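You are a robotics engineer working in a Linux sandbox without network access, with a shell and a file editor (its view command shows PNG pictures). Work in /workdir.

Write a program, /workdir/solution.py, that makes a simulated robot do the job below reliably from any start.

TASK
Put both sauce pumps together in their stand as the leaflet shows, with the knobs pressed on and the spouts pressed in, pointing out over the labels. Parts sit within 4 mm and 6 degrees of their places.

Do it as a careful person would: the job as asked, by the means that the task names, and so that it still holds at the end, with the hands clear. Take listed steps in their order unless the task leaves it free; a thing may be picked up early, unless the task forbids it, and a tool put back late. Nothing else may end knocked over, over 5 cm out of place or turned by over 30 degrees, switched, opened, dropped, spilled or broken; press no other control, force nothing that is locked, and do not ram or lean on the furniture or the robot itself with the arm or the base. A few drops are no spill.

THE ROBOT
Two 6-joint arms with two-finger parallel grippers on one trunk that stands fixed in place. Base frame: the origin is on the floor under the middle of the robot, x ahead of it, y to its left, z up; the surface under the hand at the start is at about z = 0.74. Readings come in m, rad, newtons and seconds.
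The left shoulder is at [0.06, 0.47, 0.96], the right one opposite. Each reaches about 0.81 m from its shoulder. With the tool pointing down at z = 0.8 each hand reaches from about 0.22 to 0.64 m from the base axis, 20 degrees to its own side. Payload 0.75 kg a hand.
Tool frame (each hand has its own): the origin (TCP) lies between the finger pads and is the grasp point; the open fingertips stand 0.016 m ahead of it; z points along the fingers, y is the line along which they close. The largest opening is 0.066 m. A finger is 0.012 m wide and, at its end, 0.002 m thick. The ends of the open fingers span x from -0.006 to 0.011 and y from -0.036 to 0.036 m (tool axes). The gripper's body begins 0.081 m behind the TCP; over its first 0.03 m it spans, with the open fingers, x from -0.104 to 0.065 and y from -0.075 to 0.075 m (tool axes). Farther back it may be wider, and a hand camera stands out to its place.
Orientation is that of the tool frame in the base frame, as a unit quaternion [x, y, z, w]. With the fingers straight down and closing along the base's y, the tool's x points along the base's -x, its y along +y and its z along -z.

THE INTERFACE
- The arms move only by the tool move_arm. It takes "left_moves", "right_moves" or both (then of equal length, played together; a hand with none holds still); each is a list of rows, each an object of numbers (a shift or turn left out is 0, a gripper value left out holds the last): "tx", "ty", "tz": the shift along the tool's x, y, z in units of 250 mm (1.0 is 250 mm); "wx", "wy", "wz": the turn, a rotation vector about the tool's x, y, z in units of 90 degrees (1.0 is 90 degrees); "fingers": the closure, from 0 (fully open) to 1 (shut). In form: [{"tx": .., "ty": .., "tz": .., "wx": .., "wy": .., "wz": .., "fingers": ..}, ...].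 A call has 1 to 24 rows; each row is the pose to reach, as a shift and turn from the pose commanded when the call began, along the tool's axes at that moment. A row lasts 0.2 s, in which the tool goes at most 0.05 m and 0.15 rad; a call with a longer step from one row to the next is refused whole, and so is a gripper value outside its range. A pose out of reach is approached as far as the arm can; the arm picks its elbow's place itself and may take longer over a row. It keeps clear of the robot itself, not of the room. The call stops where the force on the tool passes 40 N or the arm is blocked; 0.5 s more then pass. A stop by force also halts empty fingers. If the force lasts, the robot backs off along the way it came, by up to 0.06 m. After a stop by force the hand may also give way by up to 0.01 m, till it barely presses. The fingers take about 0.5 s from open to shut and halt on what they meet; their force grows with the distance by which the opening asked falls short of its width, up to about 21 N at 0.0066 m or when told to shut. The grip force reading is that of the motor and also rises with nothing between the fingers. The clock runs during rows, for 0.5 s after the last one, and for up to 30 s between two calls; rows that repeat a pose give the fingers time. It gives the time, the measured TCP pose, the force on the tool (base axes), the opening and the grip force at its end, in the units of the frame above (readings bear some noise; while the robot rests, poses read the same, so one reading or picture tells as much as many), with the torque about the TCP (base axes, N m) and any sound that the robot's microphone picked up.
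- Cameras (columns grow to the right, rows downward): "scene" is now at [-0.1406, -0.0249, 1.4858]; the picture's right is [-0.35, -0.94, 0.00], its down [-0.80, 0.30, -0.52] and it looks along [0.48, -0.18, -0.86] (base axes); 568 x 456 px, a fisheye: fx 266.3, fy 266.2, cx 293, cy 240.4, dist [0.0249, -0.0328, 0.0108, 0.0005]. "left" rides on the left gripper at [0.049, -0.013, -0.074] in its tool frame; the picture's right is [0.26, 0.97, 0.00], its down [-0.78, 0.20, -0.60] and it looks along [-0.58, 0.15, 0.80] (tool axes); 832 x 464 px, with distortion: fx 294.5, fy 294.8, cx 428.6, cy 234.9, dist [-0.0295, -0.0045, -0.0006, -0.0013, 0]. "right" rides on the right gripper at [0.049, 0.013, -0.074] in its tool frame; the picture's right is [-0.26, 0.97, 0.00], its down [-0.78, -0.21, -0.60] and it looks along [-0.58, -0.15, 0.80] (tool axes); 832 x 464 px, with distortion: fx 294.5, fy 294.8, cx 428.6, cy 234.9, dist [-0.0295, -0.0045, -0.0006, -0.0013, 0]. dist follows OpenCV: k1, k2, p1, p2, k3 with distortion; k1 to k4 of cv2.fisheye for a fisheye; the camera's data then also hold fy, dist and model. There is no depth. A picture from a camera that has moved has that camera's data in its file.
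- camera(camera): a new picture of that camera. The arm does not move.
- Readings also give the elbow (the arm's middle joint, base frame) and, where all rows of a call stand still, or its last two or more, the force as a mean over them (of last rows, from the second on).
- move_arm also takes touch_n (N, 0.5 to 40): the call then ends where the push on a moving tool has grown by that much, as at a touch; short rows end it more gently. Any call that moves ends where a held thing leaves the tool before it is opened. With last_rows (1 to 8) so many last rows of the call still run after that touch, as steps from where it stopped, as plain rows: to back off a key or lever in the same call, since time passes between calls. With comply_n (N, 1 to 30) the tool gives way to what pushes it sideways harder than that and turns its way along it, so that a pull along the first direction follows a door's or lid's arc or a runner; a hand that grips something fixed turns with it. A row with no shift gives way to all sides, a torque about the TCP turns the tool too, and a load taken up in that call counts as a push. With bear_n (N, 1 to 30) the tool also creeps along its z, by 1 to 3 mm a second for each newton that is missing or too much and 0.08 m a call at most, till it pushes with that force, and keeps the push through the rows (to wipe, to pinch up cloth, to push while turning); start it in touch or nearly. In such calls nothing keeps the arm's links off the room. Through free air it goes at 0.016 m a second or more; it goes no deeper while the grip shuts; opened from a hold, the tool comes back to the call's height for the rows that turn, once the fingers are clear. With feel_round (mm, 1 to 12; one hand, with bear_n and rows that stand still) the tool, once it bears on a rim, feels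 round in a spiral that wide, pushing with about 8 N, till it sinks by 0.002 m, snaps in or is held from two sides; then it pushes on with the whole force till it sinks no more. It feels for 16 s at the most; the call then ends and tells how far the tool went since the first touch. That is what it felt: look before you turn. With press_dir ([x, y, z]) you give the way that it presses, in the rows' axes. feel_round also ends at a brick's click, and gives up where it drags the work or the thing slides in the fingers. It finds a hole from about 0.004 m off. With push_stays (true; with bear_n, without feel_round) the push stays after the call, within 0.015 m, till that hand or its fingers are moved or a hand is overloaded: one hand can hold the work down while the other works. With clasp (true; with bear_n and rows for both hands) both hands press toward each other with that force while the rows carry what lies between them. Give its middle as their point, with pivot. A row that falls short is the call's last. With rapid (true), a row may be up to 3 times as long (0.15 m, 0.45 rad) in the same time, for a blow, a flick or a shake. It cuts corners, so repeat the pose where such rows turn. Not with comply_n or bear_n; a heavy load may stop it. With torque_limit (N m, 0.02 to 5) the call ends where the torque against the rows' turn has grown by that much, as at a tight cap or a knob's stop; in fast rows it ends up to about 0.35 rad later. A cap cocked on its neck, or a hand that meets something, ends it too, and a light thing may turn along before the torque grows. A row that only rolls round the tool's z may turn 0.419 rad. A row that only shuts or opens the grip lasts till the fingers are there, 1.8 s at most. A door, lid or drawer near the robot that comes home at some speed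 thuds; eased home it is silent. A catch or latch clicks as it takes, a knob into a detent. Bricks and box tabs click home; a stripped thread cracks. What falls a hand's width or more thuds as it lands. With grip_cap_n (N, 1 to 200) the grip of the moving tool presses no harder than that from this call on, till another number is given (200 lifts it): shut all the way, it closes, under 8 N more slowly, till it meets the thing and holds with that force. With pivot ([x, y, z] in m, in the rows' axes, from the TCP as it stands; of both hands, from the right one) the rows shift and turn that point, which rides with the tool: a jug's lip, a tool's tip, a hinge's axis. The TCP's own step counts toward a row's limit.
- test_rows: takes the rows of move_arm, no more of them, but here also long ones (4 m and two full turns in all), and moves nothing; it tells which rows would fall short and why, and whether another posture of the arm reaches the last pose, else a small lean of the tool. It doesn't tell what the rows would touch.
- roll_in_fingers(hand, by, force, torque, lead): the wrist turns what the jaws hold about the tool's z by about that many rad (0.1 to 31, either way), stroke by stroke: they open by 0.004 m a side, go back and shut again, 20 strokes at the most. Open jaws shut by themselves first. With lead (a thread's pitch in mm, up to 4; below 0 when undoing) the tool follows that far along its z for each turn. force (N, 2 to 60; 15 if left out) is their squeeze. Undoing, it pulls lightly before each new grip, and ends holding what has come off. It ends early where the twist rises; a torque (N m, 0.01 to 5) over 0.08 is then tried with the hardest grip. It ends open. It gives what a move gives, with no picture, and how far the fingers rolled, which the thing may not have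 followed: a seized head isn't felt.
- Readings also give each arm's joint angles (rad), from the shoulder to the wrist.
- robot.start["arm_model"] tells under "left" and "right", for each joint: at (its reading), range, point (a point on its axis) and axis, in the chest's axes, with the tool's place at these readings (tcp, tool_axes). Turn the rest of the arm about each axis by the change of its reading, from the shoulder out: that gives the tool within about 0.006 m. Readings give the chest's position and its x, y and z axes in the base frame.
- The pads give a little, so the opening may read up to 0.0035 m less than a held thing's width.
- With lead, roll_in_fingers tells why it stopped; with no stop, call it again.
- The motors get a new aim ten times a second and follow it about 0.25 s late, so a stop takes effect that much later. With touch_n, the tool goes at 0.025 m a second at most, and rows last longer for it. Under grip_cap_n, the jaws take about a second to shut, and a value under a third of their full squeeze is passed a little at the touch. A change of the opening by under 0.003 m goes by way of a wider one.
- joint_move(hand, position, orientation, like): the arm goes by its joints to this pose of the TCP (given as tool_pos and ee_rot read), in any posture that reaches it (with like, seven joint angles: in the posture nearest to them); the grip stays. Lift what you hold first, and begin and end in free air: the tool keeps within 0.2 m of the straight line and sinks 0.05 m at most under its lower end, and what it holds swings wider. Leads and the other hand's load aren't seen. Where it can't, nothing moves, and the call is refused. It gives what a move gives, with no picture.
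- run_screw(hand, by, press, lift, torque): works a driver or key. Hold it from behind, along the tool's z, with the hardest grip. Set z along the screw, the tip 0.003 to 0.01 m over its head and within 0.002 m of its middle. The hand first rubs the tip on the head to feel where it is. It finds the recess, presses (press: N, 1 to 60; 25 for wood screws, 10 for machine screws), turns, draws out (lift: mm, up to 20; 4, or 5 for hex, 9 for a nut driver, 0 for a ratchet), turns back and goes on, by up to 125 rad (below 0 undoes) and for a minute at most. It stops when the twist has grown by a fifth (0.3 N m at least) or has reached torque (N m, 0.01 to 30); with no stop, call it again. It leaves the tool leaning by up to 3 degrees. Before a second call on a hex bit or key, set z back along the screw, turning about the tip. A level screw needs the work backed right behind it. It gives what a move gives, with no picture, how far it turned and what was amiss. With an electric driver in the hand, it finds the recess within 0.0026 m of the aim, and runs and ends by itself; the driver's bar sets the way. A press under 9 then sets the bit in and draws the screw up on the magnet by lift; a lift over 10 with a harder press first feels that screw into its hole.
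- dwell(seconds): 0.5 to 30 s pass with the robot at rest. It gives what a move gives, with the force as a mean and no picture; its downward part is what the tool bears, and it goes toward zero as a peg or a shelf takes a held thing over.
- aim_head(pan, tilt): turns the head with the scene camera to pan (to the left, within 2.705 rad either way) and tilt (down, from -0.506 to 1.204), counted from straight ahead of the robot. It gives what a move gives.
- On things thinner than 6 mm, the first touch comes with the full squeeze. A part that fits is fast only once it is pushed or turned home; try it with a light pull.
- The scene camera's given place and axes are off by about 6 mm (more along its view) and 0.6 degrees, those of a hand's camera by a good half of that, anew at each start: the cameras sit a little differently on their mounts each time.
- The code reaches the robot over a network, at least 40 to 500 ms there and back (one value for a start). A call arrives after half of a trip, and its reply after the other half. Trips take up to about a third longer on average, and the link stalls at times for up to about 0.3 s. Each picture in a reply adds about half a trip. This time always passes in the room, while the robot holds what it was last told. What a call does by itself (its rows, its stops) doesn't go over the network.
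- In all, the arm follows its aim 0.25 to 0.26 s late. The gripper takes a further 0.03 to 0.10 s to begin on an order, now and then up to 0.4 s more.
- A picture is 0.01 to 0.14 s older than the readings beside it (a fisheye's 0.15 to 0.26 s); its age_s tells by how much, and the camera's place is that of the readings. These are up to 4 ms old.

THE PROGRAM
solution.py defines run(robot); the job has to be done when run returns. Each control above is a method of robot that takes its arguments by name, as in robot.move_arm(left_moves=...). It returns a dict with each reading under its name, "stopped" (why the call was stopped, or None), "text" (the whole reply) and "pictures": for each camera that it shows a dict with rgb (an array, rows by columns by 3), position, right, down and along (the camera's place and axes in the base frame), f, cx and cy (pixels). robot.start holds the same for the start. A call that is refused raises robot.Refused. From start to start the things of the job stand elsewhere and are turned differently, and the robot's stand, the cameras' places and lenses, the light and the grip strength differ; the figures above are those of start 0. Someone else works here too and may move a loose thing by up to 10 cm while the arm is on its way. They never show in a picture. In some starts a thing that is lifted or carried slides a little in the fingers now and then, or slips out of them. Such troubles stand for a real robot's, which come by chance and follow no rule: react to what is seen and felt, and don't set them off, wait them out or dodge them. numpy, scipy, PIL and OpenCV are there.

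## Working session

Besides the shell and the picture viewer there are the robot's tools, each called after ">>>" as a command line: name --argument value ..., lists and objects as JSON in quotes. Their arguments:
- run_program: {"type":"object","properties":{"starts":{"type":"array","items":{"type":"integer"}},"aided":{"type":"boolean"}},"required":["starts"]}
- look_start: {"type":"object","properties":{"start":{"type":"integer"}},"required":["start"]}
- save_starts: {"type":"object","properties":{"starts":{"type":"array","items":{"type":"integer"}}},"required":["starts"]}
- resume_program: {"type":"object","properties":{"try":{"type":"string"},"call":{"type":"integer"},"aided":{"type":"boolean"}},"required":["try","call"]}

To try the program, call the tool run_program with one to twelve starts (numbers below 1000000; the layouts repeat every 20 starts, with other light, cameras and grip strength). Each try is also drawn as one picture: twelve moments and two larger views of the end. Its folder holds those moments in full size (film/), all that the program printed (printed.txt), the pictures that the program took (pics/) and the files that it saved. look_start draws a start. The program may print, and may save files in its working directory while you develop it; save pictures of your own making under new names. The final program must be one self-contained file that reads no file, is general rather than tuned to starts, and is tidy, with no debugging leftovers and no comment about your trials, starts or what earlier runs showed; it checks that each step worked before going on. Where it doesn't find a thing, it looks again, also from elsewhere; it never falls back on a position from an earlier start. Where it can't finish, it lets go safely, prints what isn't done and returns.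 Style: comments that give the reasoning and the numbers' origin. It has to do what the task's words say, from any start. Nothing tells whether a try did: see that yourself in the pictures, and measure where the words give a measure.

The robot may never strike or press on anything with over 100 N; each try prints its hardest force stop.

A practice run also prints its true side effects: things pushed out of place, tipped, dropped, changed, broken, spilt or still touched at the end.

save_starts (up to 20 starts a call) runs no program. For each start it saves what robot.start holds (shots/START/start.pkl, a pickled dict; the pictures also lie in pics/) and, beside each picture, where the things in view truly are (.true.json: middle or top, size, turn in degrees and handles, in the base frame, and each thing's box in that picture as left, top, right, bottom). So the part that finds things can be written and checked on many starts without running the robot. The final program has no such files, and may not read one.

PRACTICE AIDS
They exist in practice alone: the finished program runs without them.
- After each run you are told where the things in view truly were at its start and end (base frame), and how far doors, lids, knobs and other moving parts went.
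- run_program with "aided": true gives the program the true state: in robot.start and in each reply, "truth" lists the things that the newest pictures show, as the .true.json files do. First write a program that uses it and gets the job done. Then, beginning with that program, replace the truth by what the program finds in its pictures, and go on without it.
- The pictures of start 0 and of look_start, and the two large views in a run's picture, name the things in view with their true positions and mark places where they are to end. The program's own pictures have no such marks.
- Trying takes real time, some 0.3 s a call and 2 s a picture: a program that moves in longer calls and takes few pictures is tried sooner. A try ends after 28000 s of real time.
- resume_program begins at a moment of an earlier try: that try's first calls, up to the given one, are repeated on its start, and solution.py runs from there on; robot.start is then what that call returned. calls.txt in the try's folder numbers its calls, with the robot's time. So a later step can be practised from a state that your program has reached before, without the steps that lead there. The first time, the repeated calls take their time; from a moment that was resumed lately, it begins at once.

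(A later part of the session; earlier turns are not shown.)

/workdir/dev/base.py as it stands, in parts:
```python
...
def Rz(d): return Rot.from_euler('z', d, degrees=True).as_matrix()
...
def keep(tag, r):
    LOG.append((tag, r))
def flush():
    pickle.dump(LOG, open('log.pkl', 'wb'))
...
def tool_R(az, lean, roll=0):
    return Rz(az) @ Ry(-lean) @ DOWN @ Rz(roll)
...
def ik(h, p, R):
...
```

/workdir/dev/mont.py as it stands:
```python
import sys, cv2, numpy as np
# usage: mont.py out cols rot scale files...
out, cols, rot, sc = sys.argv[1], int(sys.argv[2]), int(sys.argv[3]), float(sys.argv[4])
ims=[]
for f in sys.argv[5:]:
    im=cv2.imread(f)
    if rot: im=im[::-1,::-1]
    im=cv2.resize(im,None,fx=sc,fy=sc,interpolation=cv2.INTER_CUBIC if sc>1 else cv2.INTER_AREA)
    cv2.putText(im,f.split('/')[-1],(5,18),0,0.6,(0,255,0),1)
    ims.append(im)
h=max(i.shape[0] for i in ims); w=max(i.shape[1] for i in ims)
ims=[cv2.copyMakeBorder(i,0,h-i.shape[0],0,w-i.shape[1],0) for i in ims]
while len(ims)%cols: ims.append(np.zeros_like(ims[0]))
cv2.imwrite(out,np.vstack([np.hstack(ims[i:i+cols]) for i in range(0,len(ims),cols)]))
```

View /workdir/m1.png

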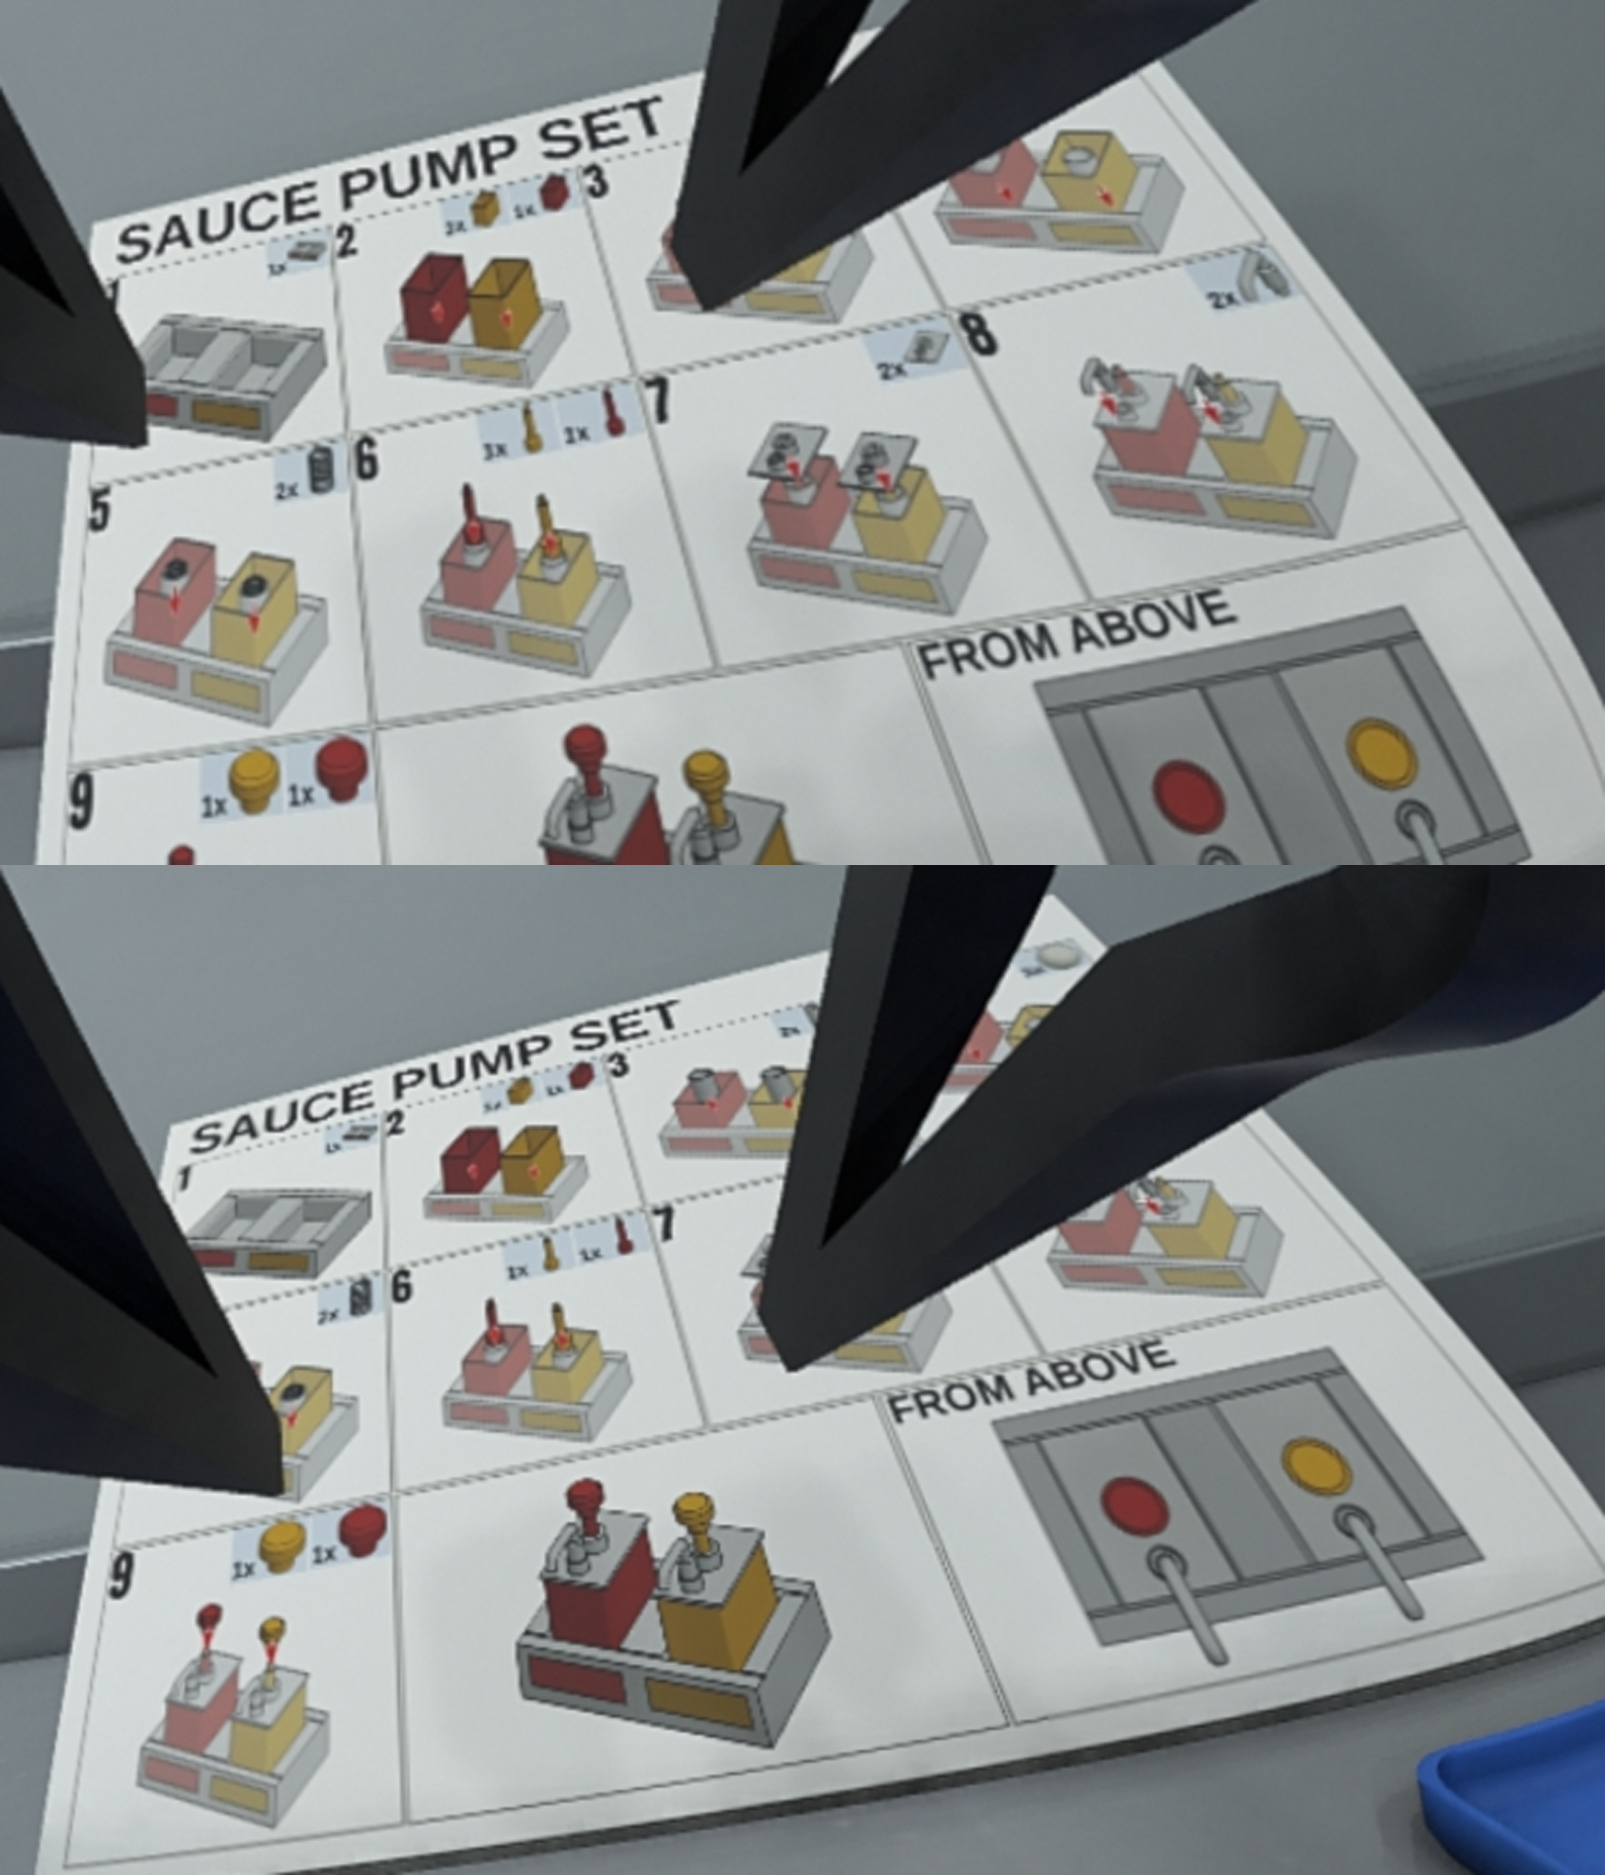

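View /workdir/m2.png

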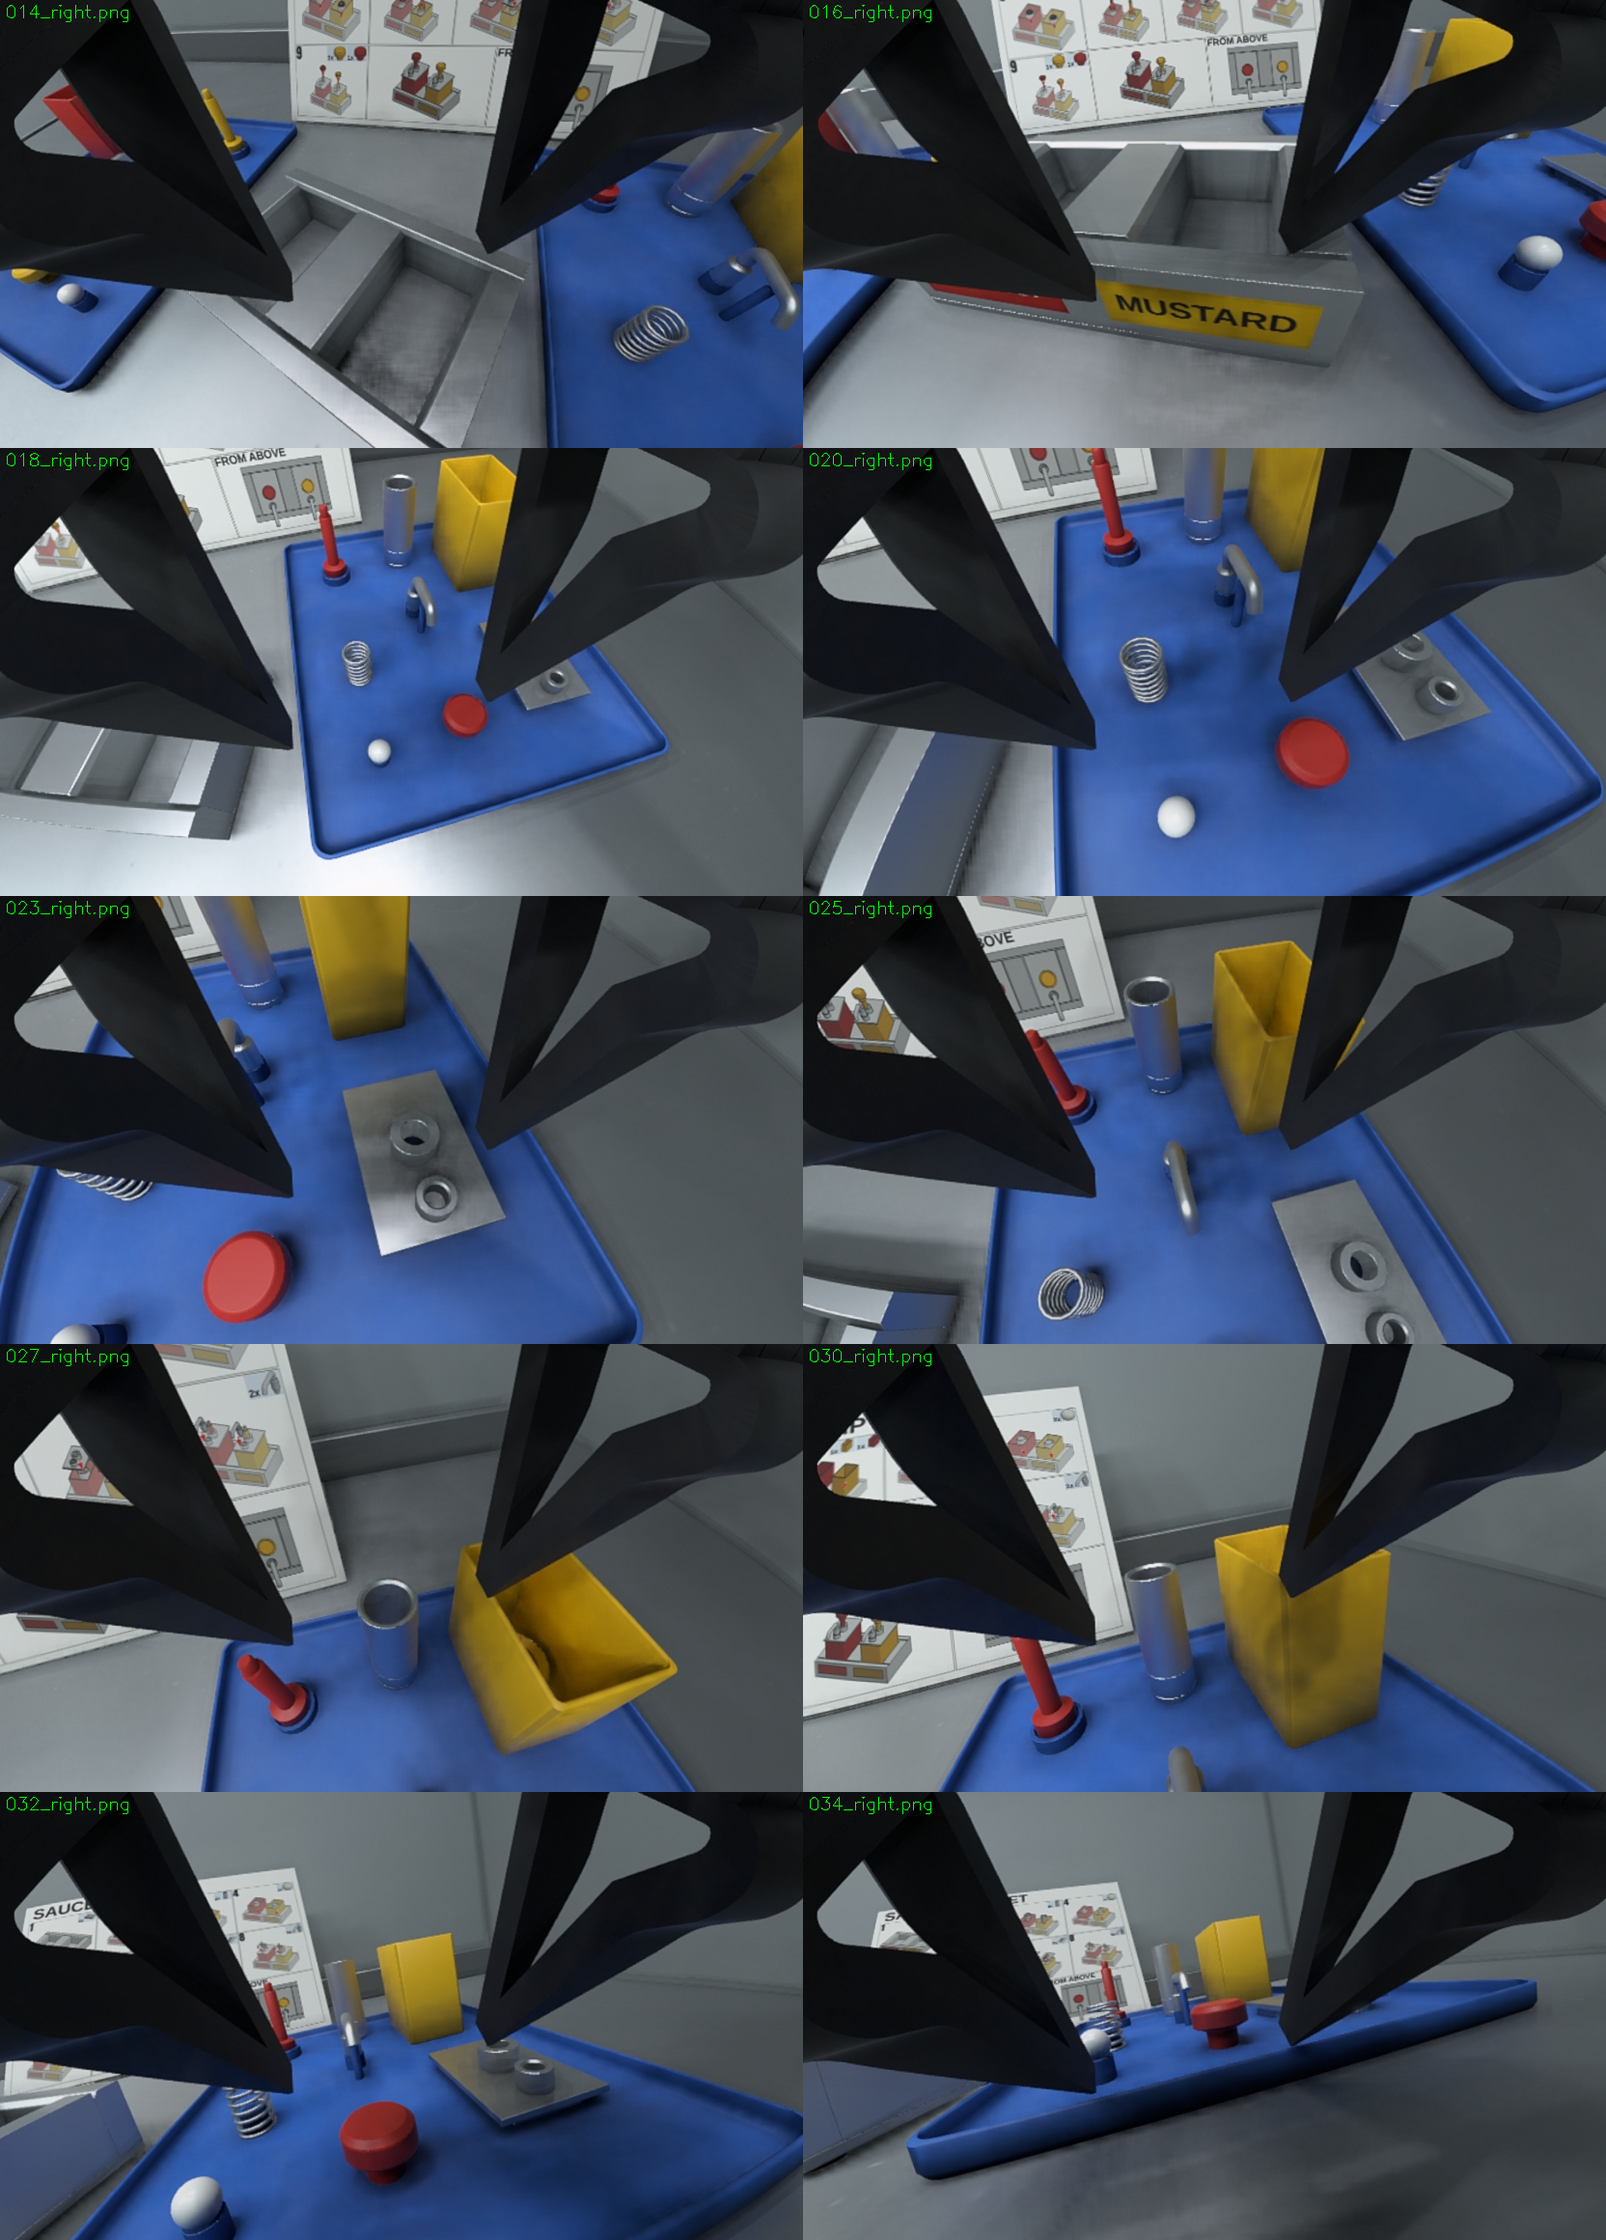

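View /workdir/runs/004_start0/film.png

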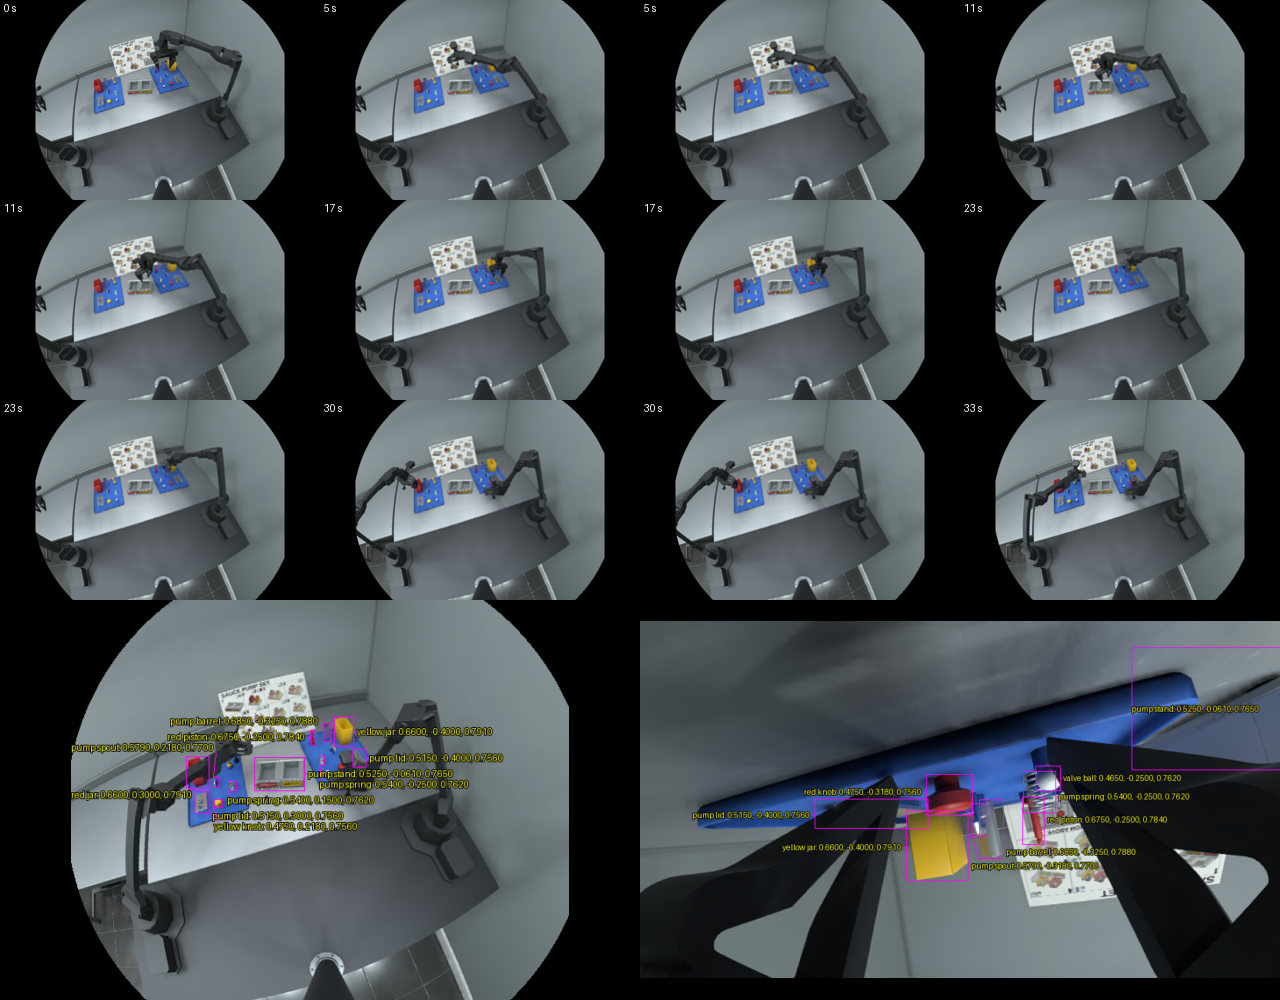

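```bash
cd /workdir; ls -la runs/004_start0/film; cat runs/004_start0/printed.txt | cut -c1-200 | head -20
```

```text
total 2036
drwxr-xr-x 2 agent agent   4096 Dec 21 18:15 .
drwxr-xr-x 4 agent agent   4096 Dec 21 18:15 ..
-rw-r--r-- 1 agent agent 177837 Jan  1  1970 00_0s.png
-rw-r--r-- 1 agent agent 168152 Jan  1  1970 01_5s.png
-rw-r--r-- 1 agent agent 168152 Jan  1  1970 02_5s.png
-rw-r--r-- 1 agent agent 168858 Jan  1  1970 03_11s.png
-rw-r--r-- 1 agent agent 168858 Jan  1  1970 04_11s.png
-rw-r--r-- 1 agent agent 168942 Jan  1  1970 05_17s.png
-rw-r--r-- 1 agent agent 168942 Jan  1  1970 06_17s.png
-rw-r--r-- 1 agent agent 168502 Jan  1  1970 07_23s.png
-rw-r--r-- 1 agent agent 168502 Jan  1  1970 08_23s.png
-rw-r--r-- 1 agent agent 171924 Jan  1  1970 09_30s.png
-rw-r--r-- 1 agent agent 171924 Jan  1  1970 10_30s.png
-rw-r--r-- 1 agent agent 173291 Jan  1  1970 11_33s.png
ik (array([ 0.6049,  0.5776,  1.2287, -0.405 ,  0.5143,  0.5237]), np.float64(0.5271284185454946))
right [0.62, -0.13, 0.98] [0.6159, -0.1315, 0.9667] [0.607, 0.588, 0.0, 1.239, -0.398, 0.527, 0.517] [-4.3, -2.9, 0.1]
ik (array([ 0.5706,  0.6488,  1.1507, -0.6845,  0.5234,  0.8507]), np.float64(0.5383684380592738))
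right [0.66, -0.16, 0.98] [0.6568, -0.1628, 0.9663] [0.567, 0.656, 0.0, 1.168, -0.668, 0.525, 0.836] [-4.6, -3.7, 0.0]
ik (array([ 0.6899,  0.871 ,  0.7909, -0.5994,  0.5388,  0.7059]), np.float64(0.5794197702686528))
right [0.66, -0.05, 0.98] [0.6556, -0.048, 0.9661] [0.695, 0.88, 0.0, 0.81, -0.599, 0.538, 0.709] [-5.7, -5.4, 0.2]
ik (array([ 0.6899,  0.9825,  0.916 , -0.9416,  0.3661,  1.0842]), np.float64(0.5672100758785745))
right [0.66, -0.05, 0.88] [0.66, -0.052, 0.8735] [0.689, 0.995, 0.0, 0.909, -0.941, 0.377, 1.082] [0.4, -0.1, 1.0]
ik (array([ 0.557 ,  0.8346,  1.2103, -1.3339,  0.339 ,  1.5187]), np.float64(0.5298499987368313))
right [0.68, -0.16, 0.88] [0.6781, -0.1657, 0.8513] [0.552, 0.878, 0.0, 1.206, -1.319, 0.342, 1.504] [5.8, 2.8, -3.2]
ik (array([ 0.7104,  0.7283,  0.9997, -0.0341,  1.2422,  0.195 ]), np.float64(0.5578056218259166))
right [0.5, -0.1, 0.9] [0.4957, -0.1044, 0.8741] [0.71, 0.766, 0.0, 1.016, -0.037, 1.237, 0.192] [0.4, 0.1, -1.2]
ik (array([ 0.8644,  0.6819,  1.4016, -0.3058,  0.8082,  0.8743]), np.float64(0.4993672317425349))
right [0.45, -0.08, 0.82] [0.4531, -0.0849, 0.8076] [0.853, 0.71, 0.0, 1.391, -0.304, 0.808, 0.857] [6.0, 5.0, 2.1]
ik (array([0.5136, 0.3931, 1.5679, 0.    , 1.1806, 0.5136]), np.float64(0.46914816422959604))
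right [0.45, -0.25, 0.9] [0.4506, -0.2525, 0.8859] [0.51, 0.428, 0.0, 1.566, -0.005, 1.175, 0.511] [3.4, 1.7, -0.8]
ik (array([0.4453, 0.6161, 1.4408, 0.    , 1.0847, 0.4453]), np.float64(0.49254441424099005))
right [0.5, -0.26, 0.83] [0.4941, -0.2642, 0.8231] [0.445, 0.623, 0.0, 1.457, -0.002, 1.087, 0.443] [-4.2, -2.3, 0.9]
ik (array([0.2018, 0.5049, 1.6424, 0.    , 0.9943, 0.2018]), np.float64(0.45453272709454046))
right [0.5, -0.38, 0.83] [0.4964, -0.3831, 0.8157] [0.197, 0.541, 0.0, 1.637, 0.0, 0.998, 0.202] [4.8, 2.1, -1.3]
```

```bash
cd /workdir && cat >> dev/base.py <<'EOF'
class Arm:
    def __init__(s, robot, h):
        s.robot, s.h = robot, h
        s.r = robot.start
        s.cp, s.cR = s.p, s.R
        s.fing = 0.
    @property
    def p(s): return np.array(s.r[s.h+'_tool_pos'])
    @property
    def R(s): return Rot.from_quat(s.r[s.h+'_ee_rot']).as_matrix()
    @property
    def q(s): return np.array(s.r[s.h+'_joint angles'])
    @property
    def F(s): return np.array(s.r[s.h+'_ft_force'])
    def jm(s, p, R, **k):
        s.r = s.robot.joint_move(hand=s.h, position=list(map(float,p)), orientation=Rot.from_matrix(R).as_quat().tolist(), **k)
        s.cp, s.cR = np.array(p, float), R
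        s.log('jm')
    def log(s, tag):
        r = {k:v for k,v in s.r.items() if k!='pictures'}
        keep(tag, dict(r, hand=s.h, cp=s.cp, cR=s.cR))
    def mv(s, p, R=None, step=0.02, fing=None, hold=0, **k):
        R = s.cR if R is None else R
        d = s.cR.T @ (np.array(p)-s.cp); w = Rot.from_matrix(s.cR.T @ R).as_rotvec()
        n = int(max(1, np.ceil(np.linalg.norm(d)/step), np.ceil(np.linalg.norm(w)/0.12)))
        if fing is not None: s.fing = fing
        rows = [dict(zip(['tx','ty','tz','wx','wy','wz','fingers'], map(float, [*(d*i/n/0.25), *(w*i/n/(np.pi/2)), s.fing]))) for i in list(range(1,n+1))+[n]*hold]
        s.r = s.robot.move_arm(**{s.h+'_moves': rows}, **k)
        s.cp, s.cR = np.array(p, float), R
        s.log('mv')
        return s.r
    def cam(s, c=None):
        r = s.robot.camera(camera=c or s.h); keep('cam', r); return r
EOF
cat > dev/e2.py <<'EOF'
def run(robot):
    keep('start', robot.start)
    a = Arm(robot,'right'); b = Arm(robot,'left')
    b.jm([0.42,0.20,0.95], tool_R(-75,50))
    a.jm([0.50,-0.08,0.87], tool_R(0,0)) if 0 else None
    a.jm([0.45,-0.08,0.90], tool_R(0,0))
    b.cam()
    t=time.time()
    r=a.mv(a.cp+[0,0,0.001]); print(time.time()-t, r.keys(), r['pictures'].keys(), r['text'])
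    a.jm([0.48,-0.12,0.90], tool_R(30,25))
    rng=np.random.default_rng(0)
    p0=a.cp.copy(); R0=a.cR
    for ax in range(3):
        for v in [2,4,6,8,12,16,14,12,10,8,4,0,-4,-8,-4,0]:
            d=np.zeros(3); d[ax]=v/1000
            a.mv(p0+d)
            print(ax,v,(a.p-p0)*1000,a.q,a.F)
    for i in range(30):
        a.mv(p0+rng.normal(0,0.015,3), Rot.from_rotvec(rng.normal(0,0.04,3)).as_matrix()@R0)
    a.mv(p0,R0)
    for i in range(3):
        a.r=robot.dwell(seconds=2); print('dwell',(a.p-p0)*1000,a.q)
    # stand: fingers shut inside the right well, pull toward the robot
    c=np.array([0.525,-0.061,0])+Rz(-16)@[0,-0.045,0]
    a.mv([c[0],c[1],0.85],tool_R(30,20),fing=1)
    a.cam()
    a.mv([c[0],c[1],0.795],step=0.01); print(a.r['text'])
    a.cam()
    r=a.mv(a.cp+Rz(-16)@[-0.07,0,0],step=0.005,touch_n=15); print(r['text'])
    a.cam()
    a.mv(a.cp); print(a.r['text'])
    a.mv(a.cp+[0.01,0,0.08]); print(a.r['text'])
    a.cam()
    flush()
EOF
cat dev/base.py dev/e2.py > solution.py
```

```text
(no output)
```

>>> run_program --starts '[0]' --aided true

```text
start 0: the program ran to its end; ended at 101 s after 96 calls; force stops 0; side effects: none; picture: runs/005_start0/film.png
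truly, at the start (base frame, m): pump stand middle [0.525, -0.061, 0.765], turned -106.0 degrees; red jar middle [0.66, 0.3, 0.791], turned -90.0 degrees; pump barrel middle [0.685, 0.225, 0.788], turned -90.0 degrees; valve ball middle [0.465, 0.15, 0.762], turned -90.0 degrees; pump spring middle [0.54, 0.15, 0.762], turned -90.0 degrees; red piston middle [0.675, -0.25, 0.784], turned -90.0 degrees; pump lid middle [0.515, 0.3, 0.756], turned -90.0 degrees; yellow jar middle [0.66, -0.4, 0.791], turned -90.0 degrees; pump barrel middle [0.685, -0.325, 0.788], turned -90.0 degrees; valve ball middle [0.465, -0.25, 0.762], turned -90.0 degrees; pump spring middle [0.54, -0.25, 0.762], turned -90.0 degrees; yellow piston middle [0.675, 0.15, 0.784], turned -90.0 degrees; pump lid middle [0.515, -0.4, 0.756], turned -90.0 degrees; pump spout middle [0.579, 0.218, 0.77], turned -90.0 degrees; red knob middle [0.475, -0.318, 0.756], turned -90.0 degrees; pump spout middle [0.579, -0.318, 0.77], turned -90.0 degrees
truly, at the end (base frame, m): pump stand middle [0.525, -0.061, 0.765], turned -106.0 degrees; red jar middle [0.66, 0.3, 0.791], turned -90.0 degrees; pump barrel middle [0.685, 0.225, 0.788], turned -90.0 degrees; valve ball middle [0.465, 0.15, 0.762], turned -90.0 degrees; pump spring middle [0.54, 0.15, 0.762], turned -90.0 degrees; red piston middle [0.675, -0.25, 0.784], turned -90.0 degrees; pump lid middle [0.515, 0.3, 0.756], turned -90.0 degrees; yellow jar middle [0.66, -0.4, 0.791], turned -90.0 degrees; pump barrel middle [0.685, -0.325, 0.788], turned -90.0 degrees; valve ball middle [0.465, -0.25, 0.762], turned -90.0 degrees; pump spring middle [0.54, -0.25, 0.762], turned -90.0 degrees; yellow piston middle [0.675, 0.15, 0.784], turned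 -90.0 degrees; pump lid middle [0.515, -0.4, 0.756], turned -90.0 degrees; pump spout middle [0.579, 0.218, 0.77], turned -90.0 degrees; red knob middle [0.475, -0.318, 0.756], turned -90.0 degrees; pump spout middle [0.579, -0.318, 0.77], turned -90.0 degrees
left_finger_gap: 0.0659
left_grip_force: 0.0
left_joint angles: [0.367, 0.134, 0.0, 2.063, 1.157, 0.737, -1.763]
left_elbow: [0.1531, 0.435, 1.2479]
right_tool_pos: [0.4761, -0.1061, 0.7873]
right_ee_rot: [-0.238, 0.956, 0.038, 0.165]
right_ft_force: [-2.8, -3.8, 0.5]
right_moment: [0.08, -0.08, 0.0]
right_finger_gap: 0.0
right_grip_force: 16.2
right_joint angles: [0.752, 0.717, 0.0, 1.461, -0.157, 0.642, 0.375]
right_elbow: [0.2368, -0.3035, 1.1473]
right joints allow a turn about the tool's z of: [2.618, -3.316]
chest position: [0.0, -0.0001, 0.96]
chest axes: [[1.0, 0.0, 0.0], [0.0, 1.0, 0.0], [0.0, 0.0, 1.0]]
head pan, tilt: [-0.356, 1.028]
stopped in row 13 (right hand): the force on the tool changed by as much as was asked; the commanded pose now lies on the row's line, as far along as the tool got
t: 98.6
left_tool_pos: [0.4179, 0.2014, 0.943]
left_ee_rot: [0.551, 0.723, -0.257, 0.329]
left_ft_force: [0.0, 0.3, 0.2]
left_mean force: [0.05, 0.02, 0.32]
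left_moment: [0.0, 0.03, -0.02]
left_finger_gap: 0.0659
left_grip_force: 0.1
left_joint angles: [0.367, 0.134, 0.0, 2.063, 1.157, 0.737, -1.763]
left_elbow: [0.1531, 0.435, 1.2479]
right_tool_pos: [0.4762, -0.106, 0.7874]
right_ee_rot: [-0.238, 0.956, 0.038, 0.165]
right_ft_force: [-4.4, -2.9, 0.9]
right_mean force: [-3.28, -3.05, 0.82]
right_moment: [0.1, -0.08, 0.03]
right_finger_gap: 0.0
right_grip_force: 16.7
right_joint angles: [0.752, 0.717, 0.0, 1.459, -0.157, 0.642, 0.375]
right_elbow: [0.2368, -0.3035, 1.1473]
right joints allow a turn about the tool's z of: [2.618, -3.316]
chest position: [0.0, -0.0001, 0.96]
chest axes: [[1.0, 0.0, 0.0], [0.0, 1.0, 0.0], [0.0, 0.0, 1.0]]
head pan, tilt: [-0.356, 1.028]
t: 100.3
left_tool_pos: [0.4179, 0.2014, 0.943]
left_ee_rot: [0.551, 0.723, -0.257, 0.329]
left_ft_force: [-0.6, 0.3, 0.3]
left_moment: [0.0, -0.02, 0.0]
left_finger_gap: 0.0659
left_grip_force: 0.0
left_joint angles: [0.367, 0.134, 0.0, 2.063, 1.157, 0.737, -1.763]
left_elbow: [0.1531, 0.435, 1.2479]
right_tool_pos: [0.483, -0.1087, 0.8497]
right_ee_rot: [-0.239, 0.959, 0.031, 0.152]
right_ft_force: [0.3, 0.1, -2.4]
right_moment: [0.06, -0.12, 0.02]
right_finger_gap: 0.0
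right_grip_force: 16.0
right_joint angles: [0.74, 0.632, 0.0, 1.375, -0.12, 0.838, 0.318]
right_elbow: [0.2256, -0.3188, 1.1678]
right joints allow a turn about the tool's z of: [2.618, -3.316]
chest position: [0.0, -0.0001, 0.96]
chest axes: [[1.0, 0.0, 0.0], [0.0, 1.0, 0.0], [0.0, 0.0, 1.0]]
head pan, tilt: [-0.356, 1.028]
```

```bash
cd /workdir; grep -v "^left_\|^chest\|^head" runs/005_start0/printed.txt | cut -c1-330 | head -100; ls runs/005_start0/pics | head -20;  ls runs/005_start0/pics | wc -l
```

```text
0.6345736980438232 dict_keys(['stopped', 'text', 't', 'left_tool_pos', 'left_ee_rot', 'left_ft_force', 'left_moment', 'left_finger_gap', 'left_grip_force', 'left_joint angles', 'left_elbow', 'right_tool_pos', 'right_ee_rot', 'right_ft_force', 'right_moment', 'right_finger_gap', 'right_grip_force', 'right_joint angles', 'right_el
right_tool_pos: [0.4471, -0.084, 0.8913]
right_ee_rot: [0.0, 1.0, -0.011, -0.009]
right_ft_force: [-3.5, -4.0, 0.3]
right_moment: [-0.08, 0.08, 0.01]
right_finger_gap: 0.0661
right_grip_force: 0.1
right_joint angles: [0.785, 0.789, 0.0, 0.909, -0.002, 1.471, 0.784]
right_elbow: [0.2383, -0.2879, 1.1286]
right joints allow a turn about the tool's z of: [2.269, -3.84]
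0 2 [ -2.4  -2.5 -19.6] [ 0.726  0.503  0.     1.515 -0.127  0.738  0.278] [ 2.6  1.5 -1.5]
0 4 [ -1.9  -3.  -19.3] [ 0.724  0.503  0.     1.515 -0.126  0.738  0.274] [-0.1  0.  -0.6]
0 6 [  0.1  -3.3 -17.6] [ 0.721  0.503  0.     1.51  -0.124  0.738  0.269] [-2.  -1.2 -1.5]
0 8 [  2.4  -2.7 -14.7] [ 0.717  0.503  0.     1.501 -0.122  0.742  0.264] [-2.3 -0.9 -0.3]
0 12 [ 7.6 -2.8 -9.5] [ 0.71   0.503  0.     1.485 -0.119  0.747  0.255] [-3.1 -2.7 -1.3]
0 16 [11.6 -3.2 -9.1] [ 0.705  0.51   0.     1.471 -0.113  0.752  0.246] [-3.8 -2.3 -1. ]
0 14 [11.8 -3.2 -8.9] [ 0.705  0.51   0.     1.47  -0.113  0.752  0.246] [-1.7 -1.1  0. ]
0 12 [11.2 -2.3 -8.7] [ 0.707  0.51   0.     1.47  -0.113  0.754  0.251] [1.7 0.4 0.5]
0 10 [  8.9  -2.5 -11.1] [ 0.709  0.51   0.     1.477 -0.115  0.752  0.255] [ 2.1  1.3 -0.3]
0 8 [  7.1  -3.3 -13.9] [ 0.71   0.51   0.     1.485 -0.117  0.747  0.258] [2.6 2.5 0.8]
0 4 [  2.1  -2.4 -18.1] [ 0.719  0.51   0.     1.497 -0.12   0.744  0.267] [ 3.7  3.  -0.1]
0 0 [ -1.8  -3.3 -20.4] [ 0.723  0.504  0.     1.515 -0.126  0.737  0.276] [ 3.7  3.7 -1.5]
0 -4 [ -5.6  -2.6 -19.2] [ 0.73   0.496  0.     1.527 -0.129  0.733  0.286] [ 4.7  3.4 -0.2]
0 -8 [ -9.9  -3.  -19.2] [ 0.735  0.485  0.     1.546 -0.134  0.726  0.295] [4.1 4.6 0.2]
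0 -4 [ -9.2  -3.8 -19.4] [ 0.733  0.483  0.     1.546 -0.134  0.726  0.29 ] [ 0.6 -0.1 -0.9]
0 0 [ -5.6  -3.4 -15.1] [ 0.73   0.483  0.     1.534 -0.131  0.728  0.283] [-2.3 -2.2 -0.8]
1 2 [ -4.   -2.3 -12.5] [ 0.73   0.483  0.     1.527 -0.131  0.733  0.281] [-2.3 -1.8 -0.6]
1 4 [ -2.9  -1.1 -10.5] [ 0.73   0.483  0.     1.52  -0.131  0.735  0.284] [-3.  -3.8 -1.9]
1 6 [-3.2  1.2 -8.7] [ 0.733  0.483  0.     1.513 -0.131  0.74   0.286] [-3.6 -3.4  0.2]
1 8 [-3.3  2.8 -8.5] [ 0.735  0.487  0.     1.506 -0.131  0.742  0.29 ] [-3.3 -3.6 -0.4]
1 12 [-2.8  7.8 -8.7] [ 0.742  0.497  0.     1.491 -0.134  0.75   0.298] [-4.1 -3.6 -0.1]
1 16 [-3.4 11.8 -8.9] [ 0.749  0.506  0.     1.477 -0.138  0.756  0.305] [-3.6 -3.3  0.4]
1 14 [-3.2 12.  -8.8] [ 0.749  0.506  0.     1.475 -0.138  0.756  0.305] [-1.8 -0.9  0.3]
1 12 [-3.  11.7 -8.8] [ 0.749  0.506  0.     1.475 -0.138  0.756  0.304] [-0.4 -0.5  0.8]
1 10 [ -2.6   9.6 -10.4] [ 0.745  0.506  0.     1.48  -0.138  0.754  0.3  ] [1.5 2.2 0.5]
1 8 [ -2.1   7.  -12.2] [ 0.742  0.506  0.     1.487 -0.138  0.75   0.297] [3.  1.8 0.4]
1 4 [ -2.7   3.2 -16.3] [ 0.735  0.506  0.     1.499 -0.134  0.745  0.29 ] [ 3.8  3.8 -0.6]
1 0 [ -3.1  -1.9 -19.8] [ 0.728  0.503  0.     1.515 -0.131  0.738  0.283] [ 3.4  3.5 -0.6]
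1 -4 [ -3.   -5.4 -19.3] [ 0.723  0.496  0.     1.529 -0.127  0.731  0.274] [ 4.1  4.7 -0.8]
1 -8 [ -3.2  -9.7 -19.9] [ 0.716  0.487  0.     1.543 -0.124  0.724  0.265] [ 4.5  4.2 -1.8]
1 -4 [ -4.1  -8.7 -19.6] [ 0.717  0.487  0.     1.545 -0.124  0.723  0.269] [ 0.3 -0.8 -2.8]
1 0 [ -4.3  -4.4 -15.5] [ 0.724  0.485  0.     1.532 -0.126  0.731  0.278] [-2.1 -1.2 -0.7]
2 2 [ -4.1  -3.9 -14.7] [ 0.724  0.485  0.     1.527 -0.126  0.735  0.278] [-1.6 -1.4 -1.4]
2 4 [ -4.4  -4.2 -14.7] [ 0.724  0.485  0.     1.527 -0.126  0.738  0.278] [-1.  -0.9 -2.1]
2 6 [ -4.4  -4.4 -13.7] [ 0.724  0.485  0.     1.524 -0.126  0.745  0.278] [-1.3 -0.7 -2.6]
2 8 [ -4.1  -4.5 -12.6] [ 0.724  0.485  0.     1.52  -0.126  0.75   0.278] [-1.2 -0.3 -2.7]
2 12 [ -4.5  -5.  -11.9] [ 0.724  0.485  0.     1.517 -0.126  0.761  0.276] [-0.1 -0.5 -2. ]
2 16 [-4.1 -4.6 -9.4] [ 0.726  0.483  0.     1.508 -0.126  0.771  0.274] [ 0.3  0.7 -3. ]
2 14 [-3.9 -4.4 -8.4] [ 0.726  0.482  0.     1.508 -0.126  0.771  0.274] [ 2.2  0.9 -0.9]
2 12 [-3.5 -4.  -7.9] [ 0.726  0.482  0.     1.508 -0.126  0.77   0.274] [ 2.2  1.9 -0.3]
2 10 [-3.3 -3.7 -7.5] [ 0.726  0.482  0.     1.508 -0.126  0.766  0.274] [ 1.4  0.5 -0.8]
2 8 [-2.3 -2.5 -6.6] [ 0.726  0.482  0.     1.508 -0.126  0.759  0.274] [1.6 1.7 0.4]
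2 4 [-1.1 -1.4 -6. ] [ 0.726  0.482  0.     1.508 -0.126  0.75   0.274] [2.5 1.8 0.7]
2 0 [-1.6 -1.6 -8. ] [ 0.724  0.48   0.     1.517 -0.126  0.738  0.276] [1.6 0.7 1.1]
2 -4 [-1.3 -1.5 -9.2] [ 0.724  0.482  0.     1.522 -0.127  0.726  0.279] [1.1 1.4 1.5]
2 -8 [ -0.8  -0.9 -11.8] [ 0.724  0.485  0.     1.525 -0.129  0.716  0.281] [1.4 1.7 2. ]
2 -4 [ -1.3  -1.2 -12.2] [ 0.724  0.485  0.     1.525 -0.129  0.717  0.281] [0.4 0.  0. ]
2 0 [ -2.6  -2.9 -13. ] [ 0.726  0.485  0.     1.525 -0.129  0.73   0.281] [-0.8 -1.4 -0.1]
dwell [ -4.9  -5.4 -23.1] [ 0.726  0.501  0.     1.532 -0.134  0.73   0.288]
dwell [ -4.5  -4.9 -22.2] [ 0.726  0.499  0.     1.531 -0.134  0.731  0.288]
dwell [ -4.4  -4.5 -20.5] [ 0.726  0.497  0.     1.525 -0.129  0.737  0.279]
t: 94.0
right_tool_pos: [0.5102, -0.1055, 0.7906]
right_ee_rot: [-0.257, 0.952, 0.044, 0.162]
right_ft_force: [0.2, 0.1, 0.9]
right_moment: [-0.07, 0.13, -0.01]
right_finger_gap: 0.0
right_grip_force: 16.3
right_joint angles: [0.7, 0.789, 0.0, 1.307, -0.087, 0.717, 0.229]
right_elbow: [0.2562, -0.306, 1.1302]
right joints allow a turn about the tool's z of: [2.793, -3.316]
t: 97.5
right_tool_pos: [0.4761, -0.1061, 0.7873]
right_ee_rot: [-0.238, 0.956, 0.038, 0.165]
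right_ft_force: [-2.8, -3.8, 0.5]
right_moment: [0.08, -0.08, 0.0]
right_finger_gap: 0.0
right_grip_force: 16.2
right_joint angles: [0.752, 0.717, 0.0, 1.461, -0.157, 0.642, 0.375]
right_elbow: [0.2368, -0.3035, 1.1473]
right joints allow a turn about the tool's z of: [2.618, -3.316]
stopped in row 13 (right hand): the force on the tool changed by as much as was asked; the commanded pose now lies on the row's line, as far along as the tool got
t: 98.6
right_tool_pos: [0.4762, -0.106, 0.7874]
right_ee_rot: [-0.238, 0.956, 0.038, 0.165]
right_ft_force: [-4.4, -2.9, 0.9]
right_mean force: [-3.28, -3.05, 0.82]
right_moment: [0.1, -0.08, 0.03]
right_finger_gap: 0.0
right_grip_force: 16.7
right_joint angles: [0.752, 0.717, 0.0, 1.459, -0.157, 0.642, 0.375]
right_elbow: [0.2368, -0.3035, 1.1473]
right joints allow a turn about the tool's z of: [2.618, -3.316]
t: 100.3
right_tool_pos: [0.483, -0.1087, 0.8497]
right_ee_rot: [-0.239, 0.959, 0.031, 0.152]
right_ft_force: [0.3, 0.1, -2.4]
right_moment: [0.06, -0.12, 0.02]
right_finger_gap: 0.0
right_grip_force: 16.0
000_left.json
000_left.png
000_right.json
000_right.png
000_scene.json
000_scene.png
003_left.json
003_left.png
105_right.json
105_right.png
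108_right.json
108_right.png
110_right.json
110_right.png
114_right.json
114_right.png
16
```

```bash
cd /workdir; P=runs/005_start0/pics; python3 dev/mont.py m1.png 2 1 1 $P/003_left.png $P/105_right.png $P/108_right.png $P/110_right.png; cat > /tmp/t.py <<'EOF'
exec(open('/workdir/dev/base.py').read())
import matplotlib; matplotlib.use('Agg'); import matplotlib.pyplot as plt
L=pickle.load(open('/workdir/runs/005_start0/log.pkl','rb'))
print(L[0][1]['arm_model']['right'])
C=[];Q=[];Q2=[]
for tag,r in L:
    if tag in('mv','jm') and r['hand']=='right':
        C.append(ik('right',r['cp'],r['cR'])[0]); Q.append(np.delete(r['right_joint angles'],2)); Q2.append(ik('right',r['right_tool_pos'],Rot.from_quat(r['right_ee_rot']).as_matrix())[0])
C=np.array(C)[2:82];Q=np.array(Q)[2:82];Q2=np.array(Q2)[2:82]
fig,ax=plt.subplots(6,2,figsize=(16,12))
for i in range(6):
    ax[i,0].plot(C[:,i],'.-');ax[i,0].plot(Q[:,i],'.-');ax[i,0].plot(Q2[:,i],'-'); ax[i,1].plot(np.diff(Q[:,i]),(Q-C)[1:,i],'.'); ax[i,1].grid()
plt.tight_layout();plt.savefig('/workdir/m2.png',dpi=90)
EOF
python3 /tmp/t.py
```

```text
Traceback (most recent call last):
  File "/tmp/t.py", line 2, in <module>
    import matplotlib; matplotlib.use('Agg'); import matplotlib.pyplot as plt
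    ^^^^^^^^^^^^^^^^^
ModuleNotFoundError: No module named 'matplotlib'
```

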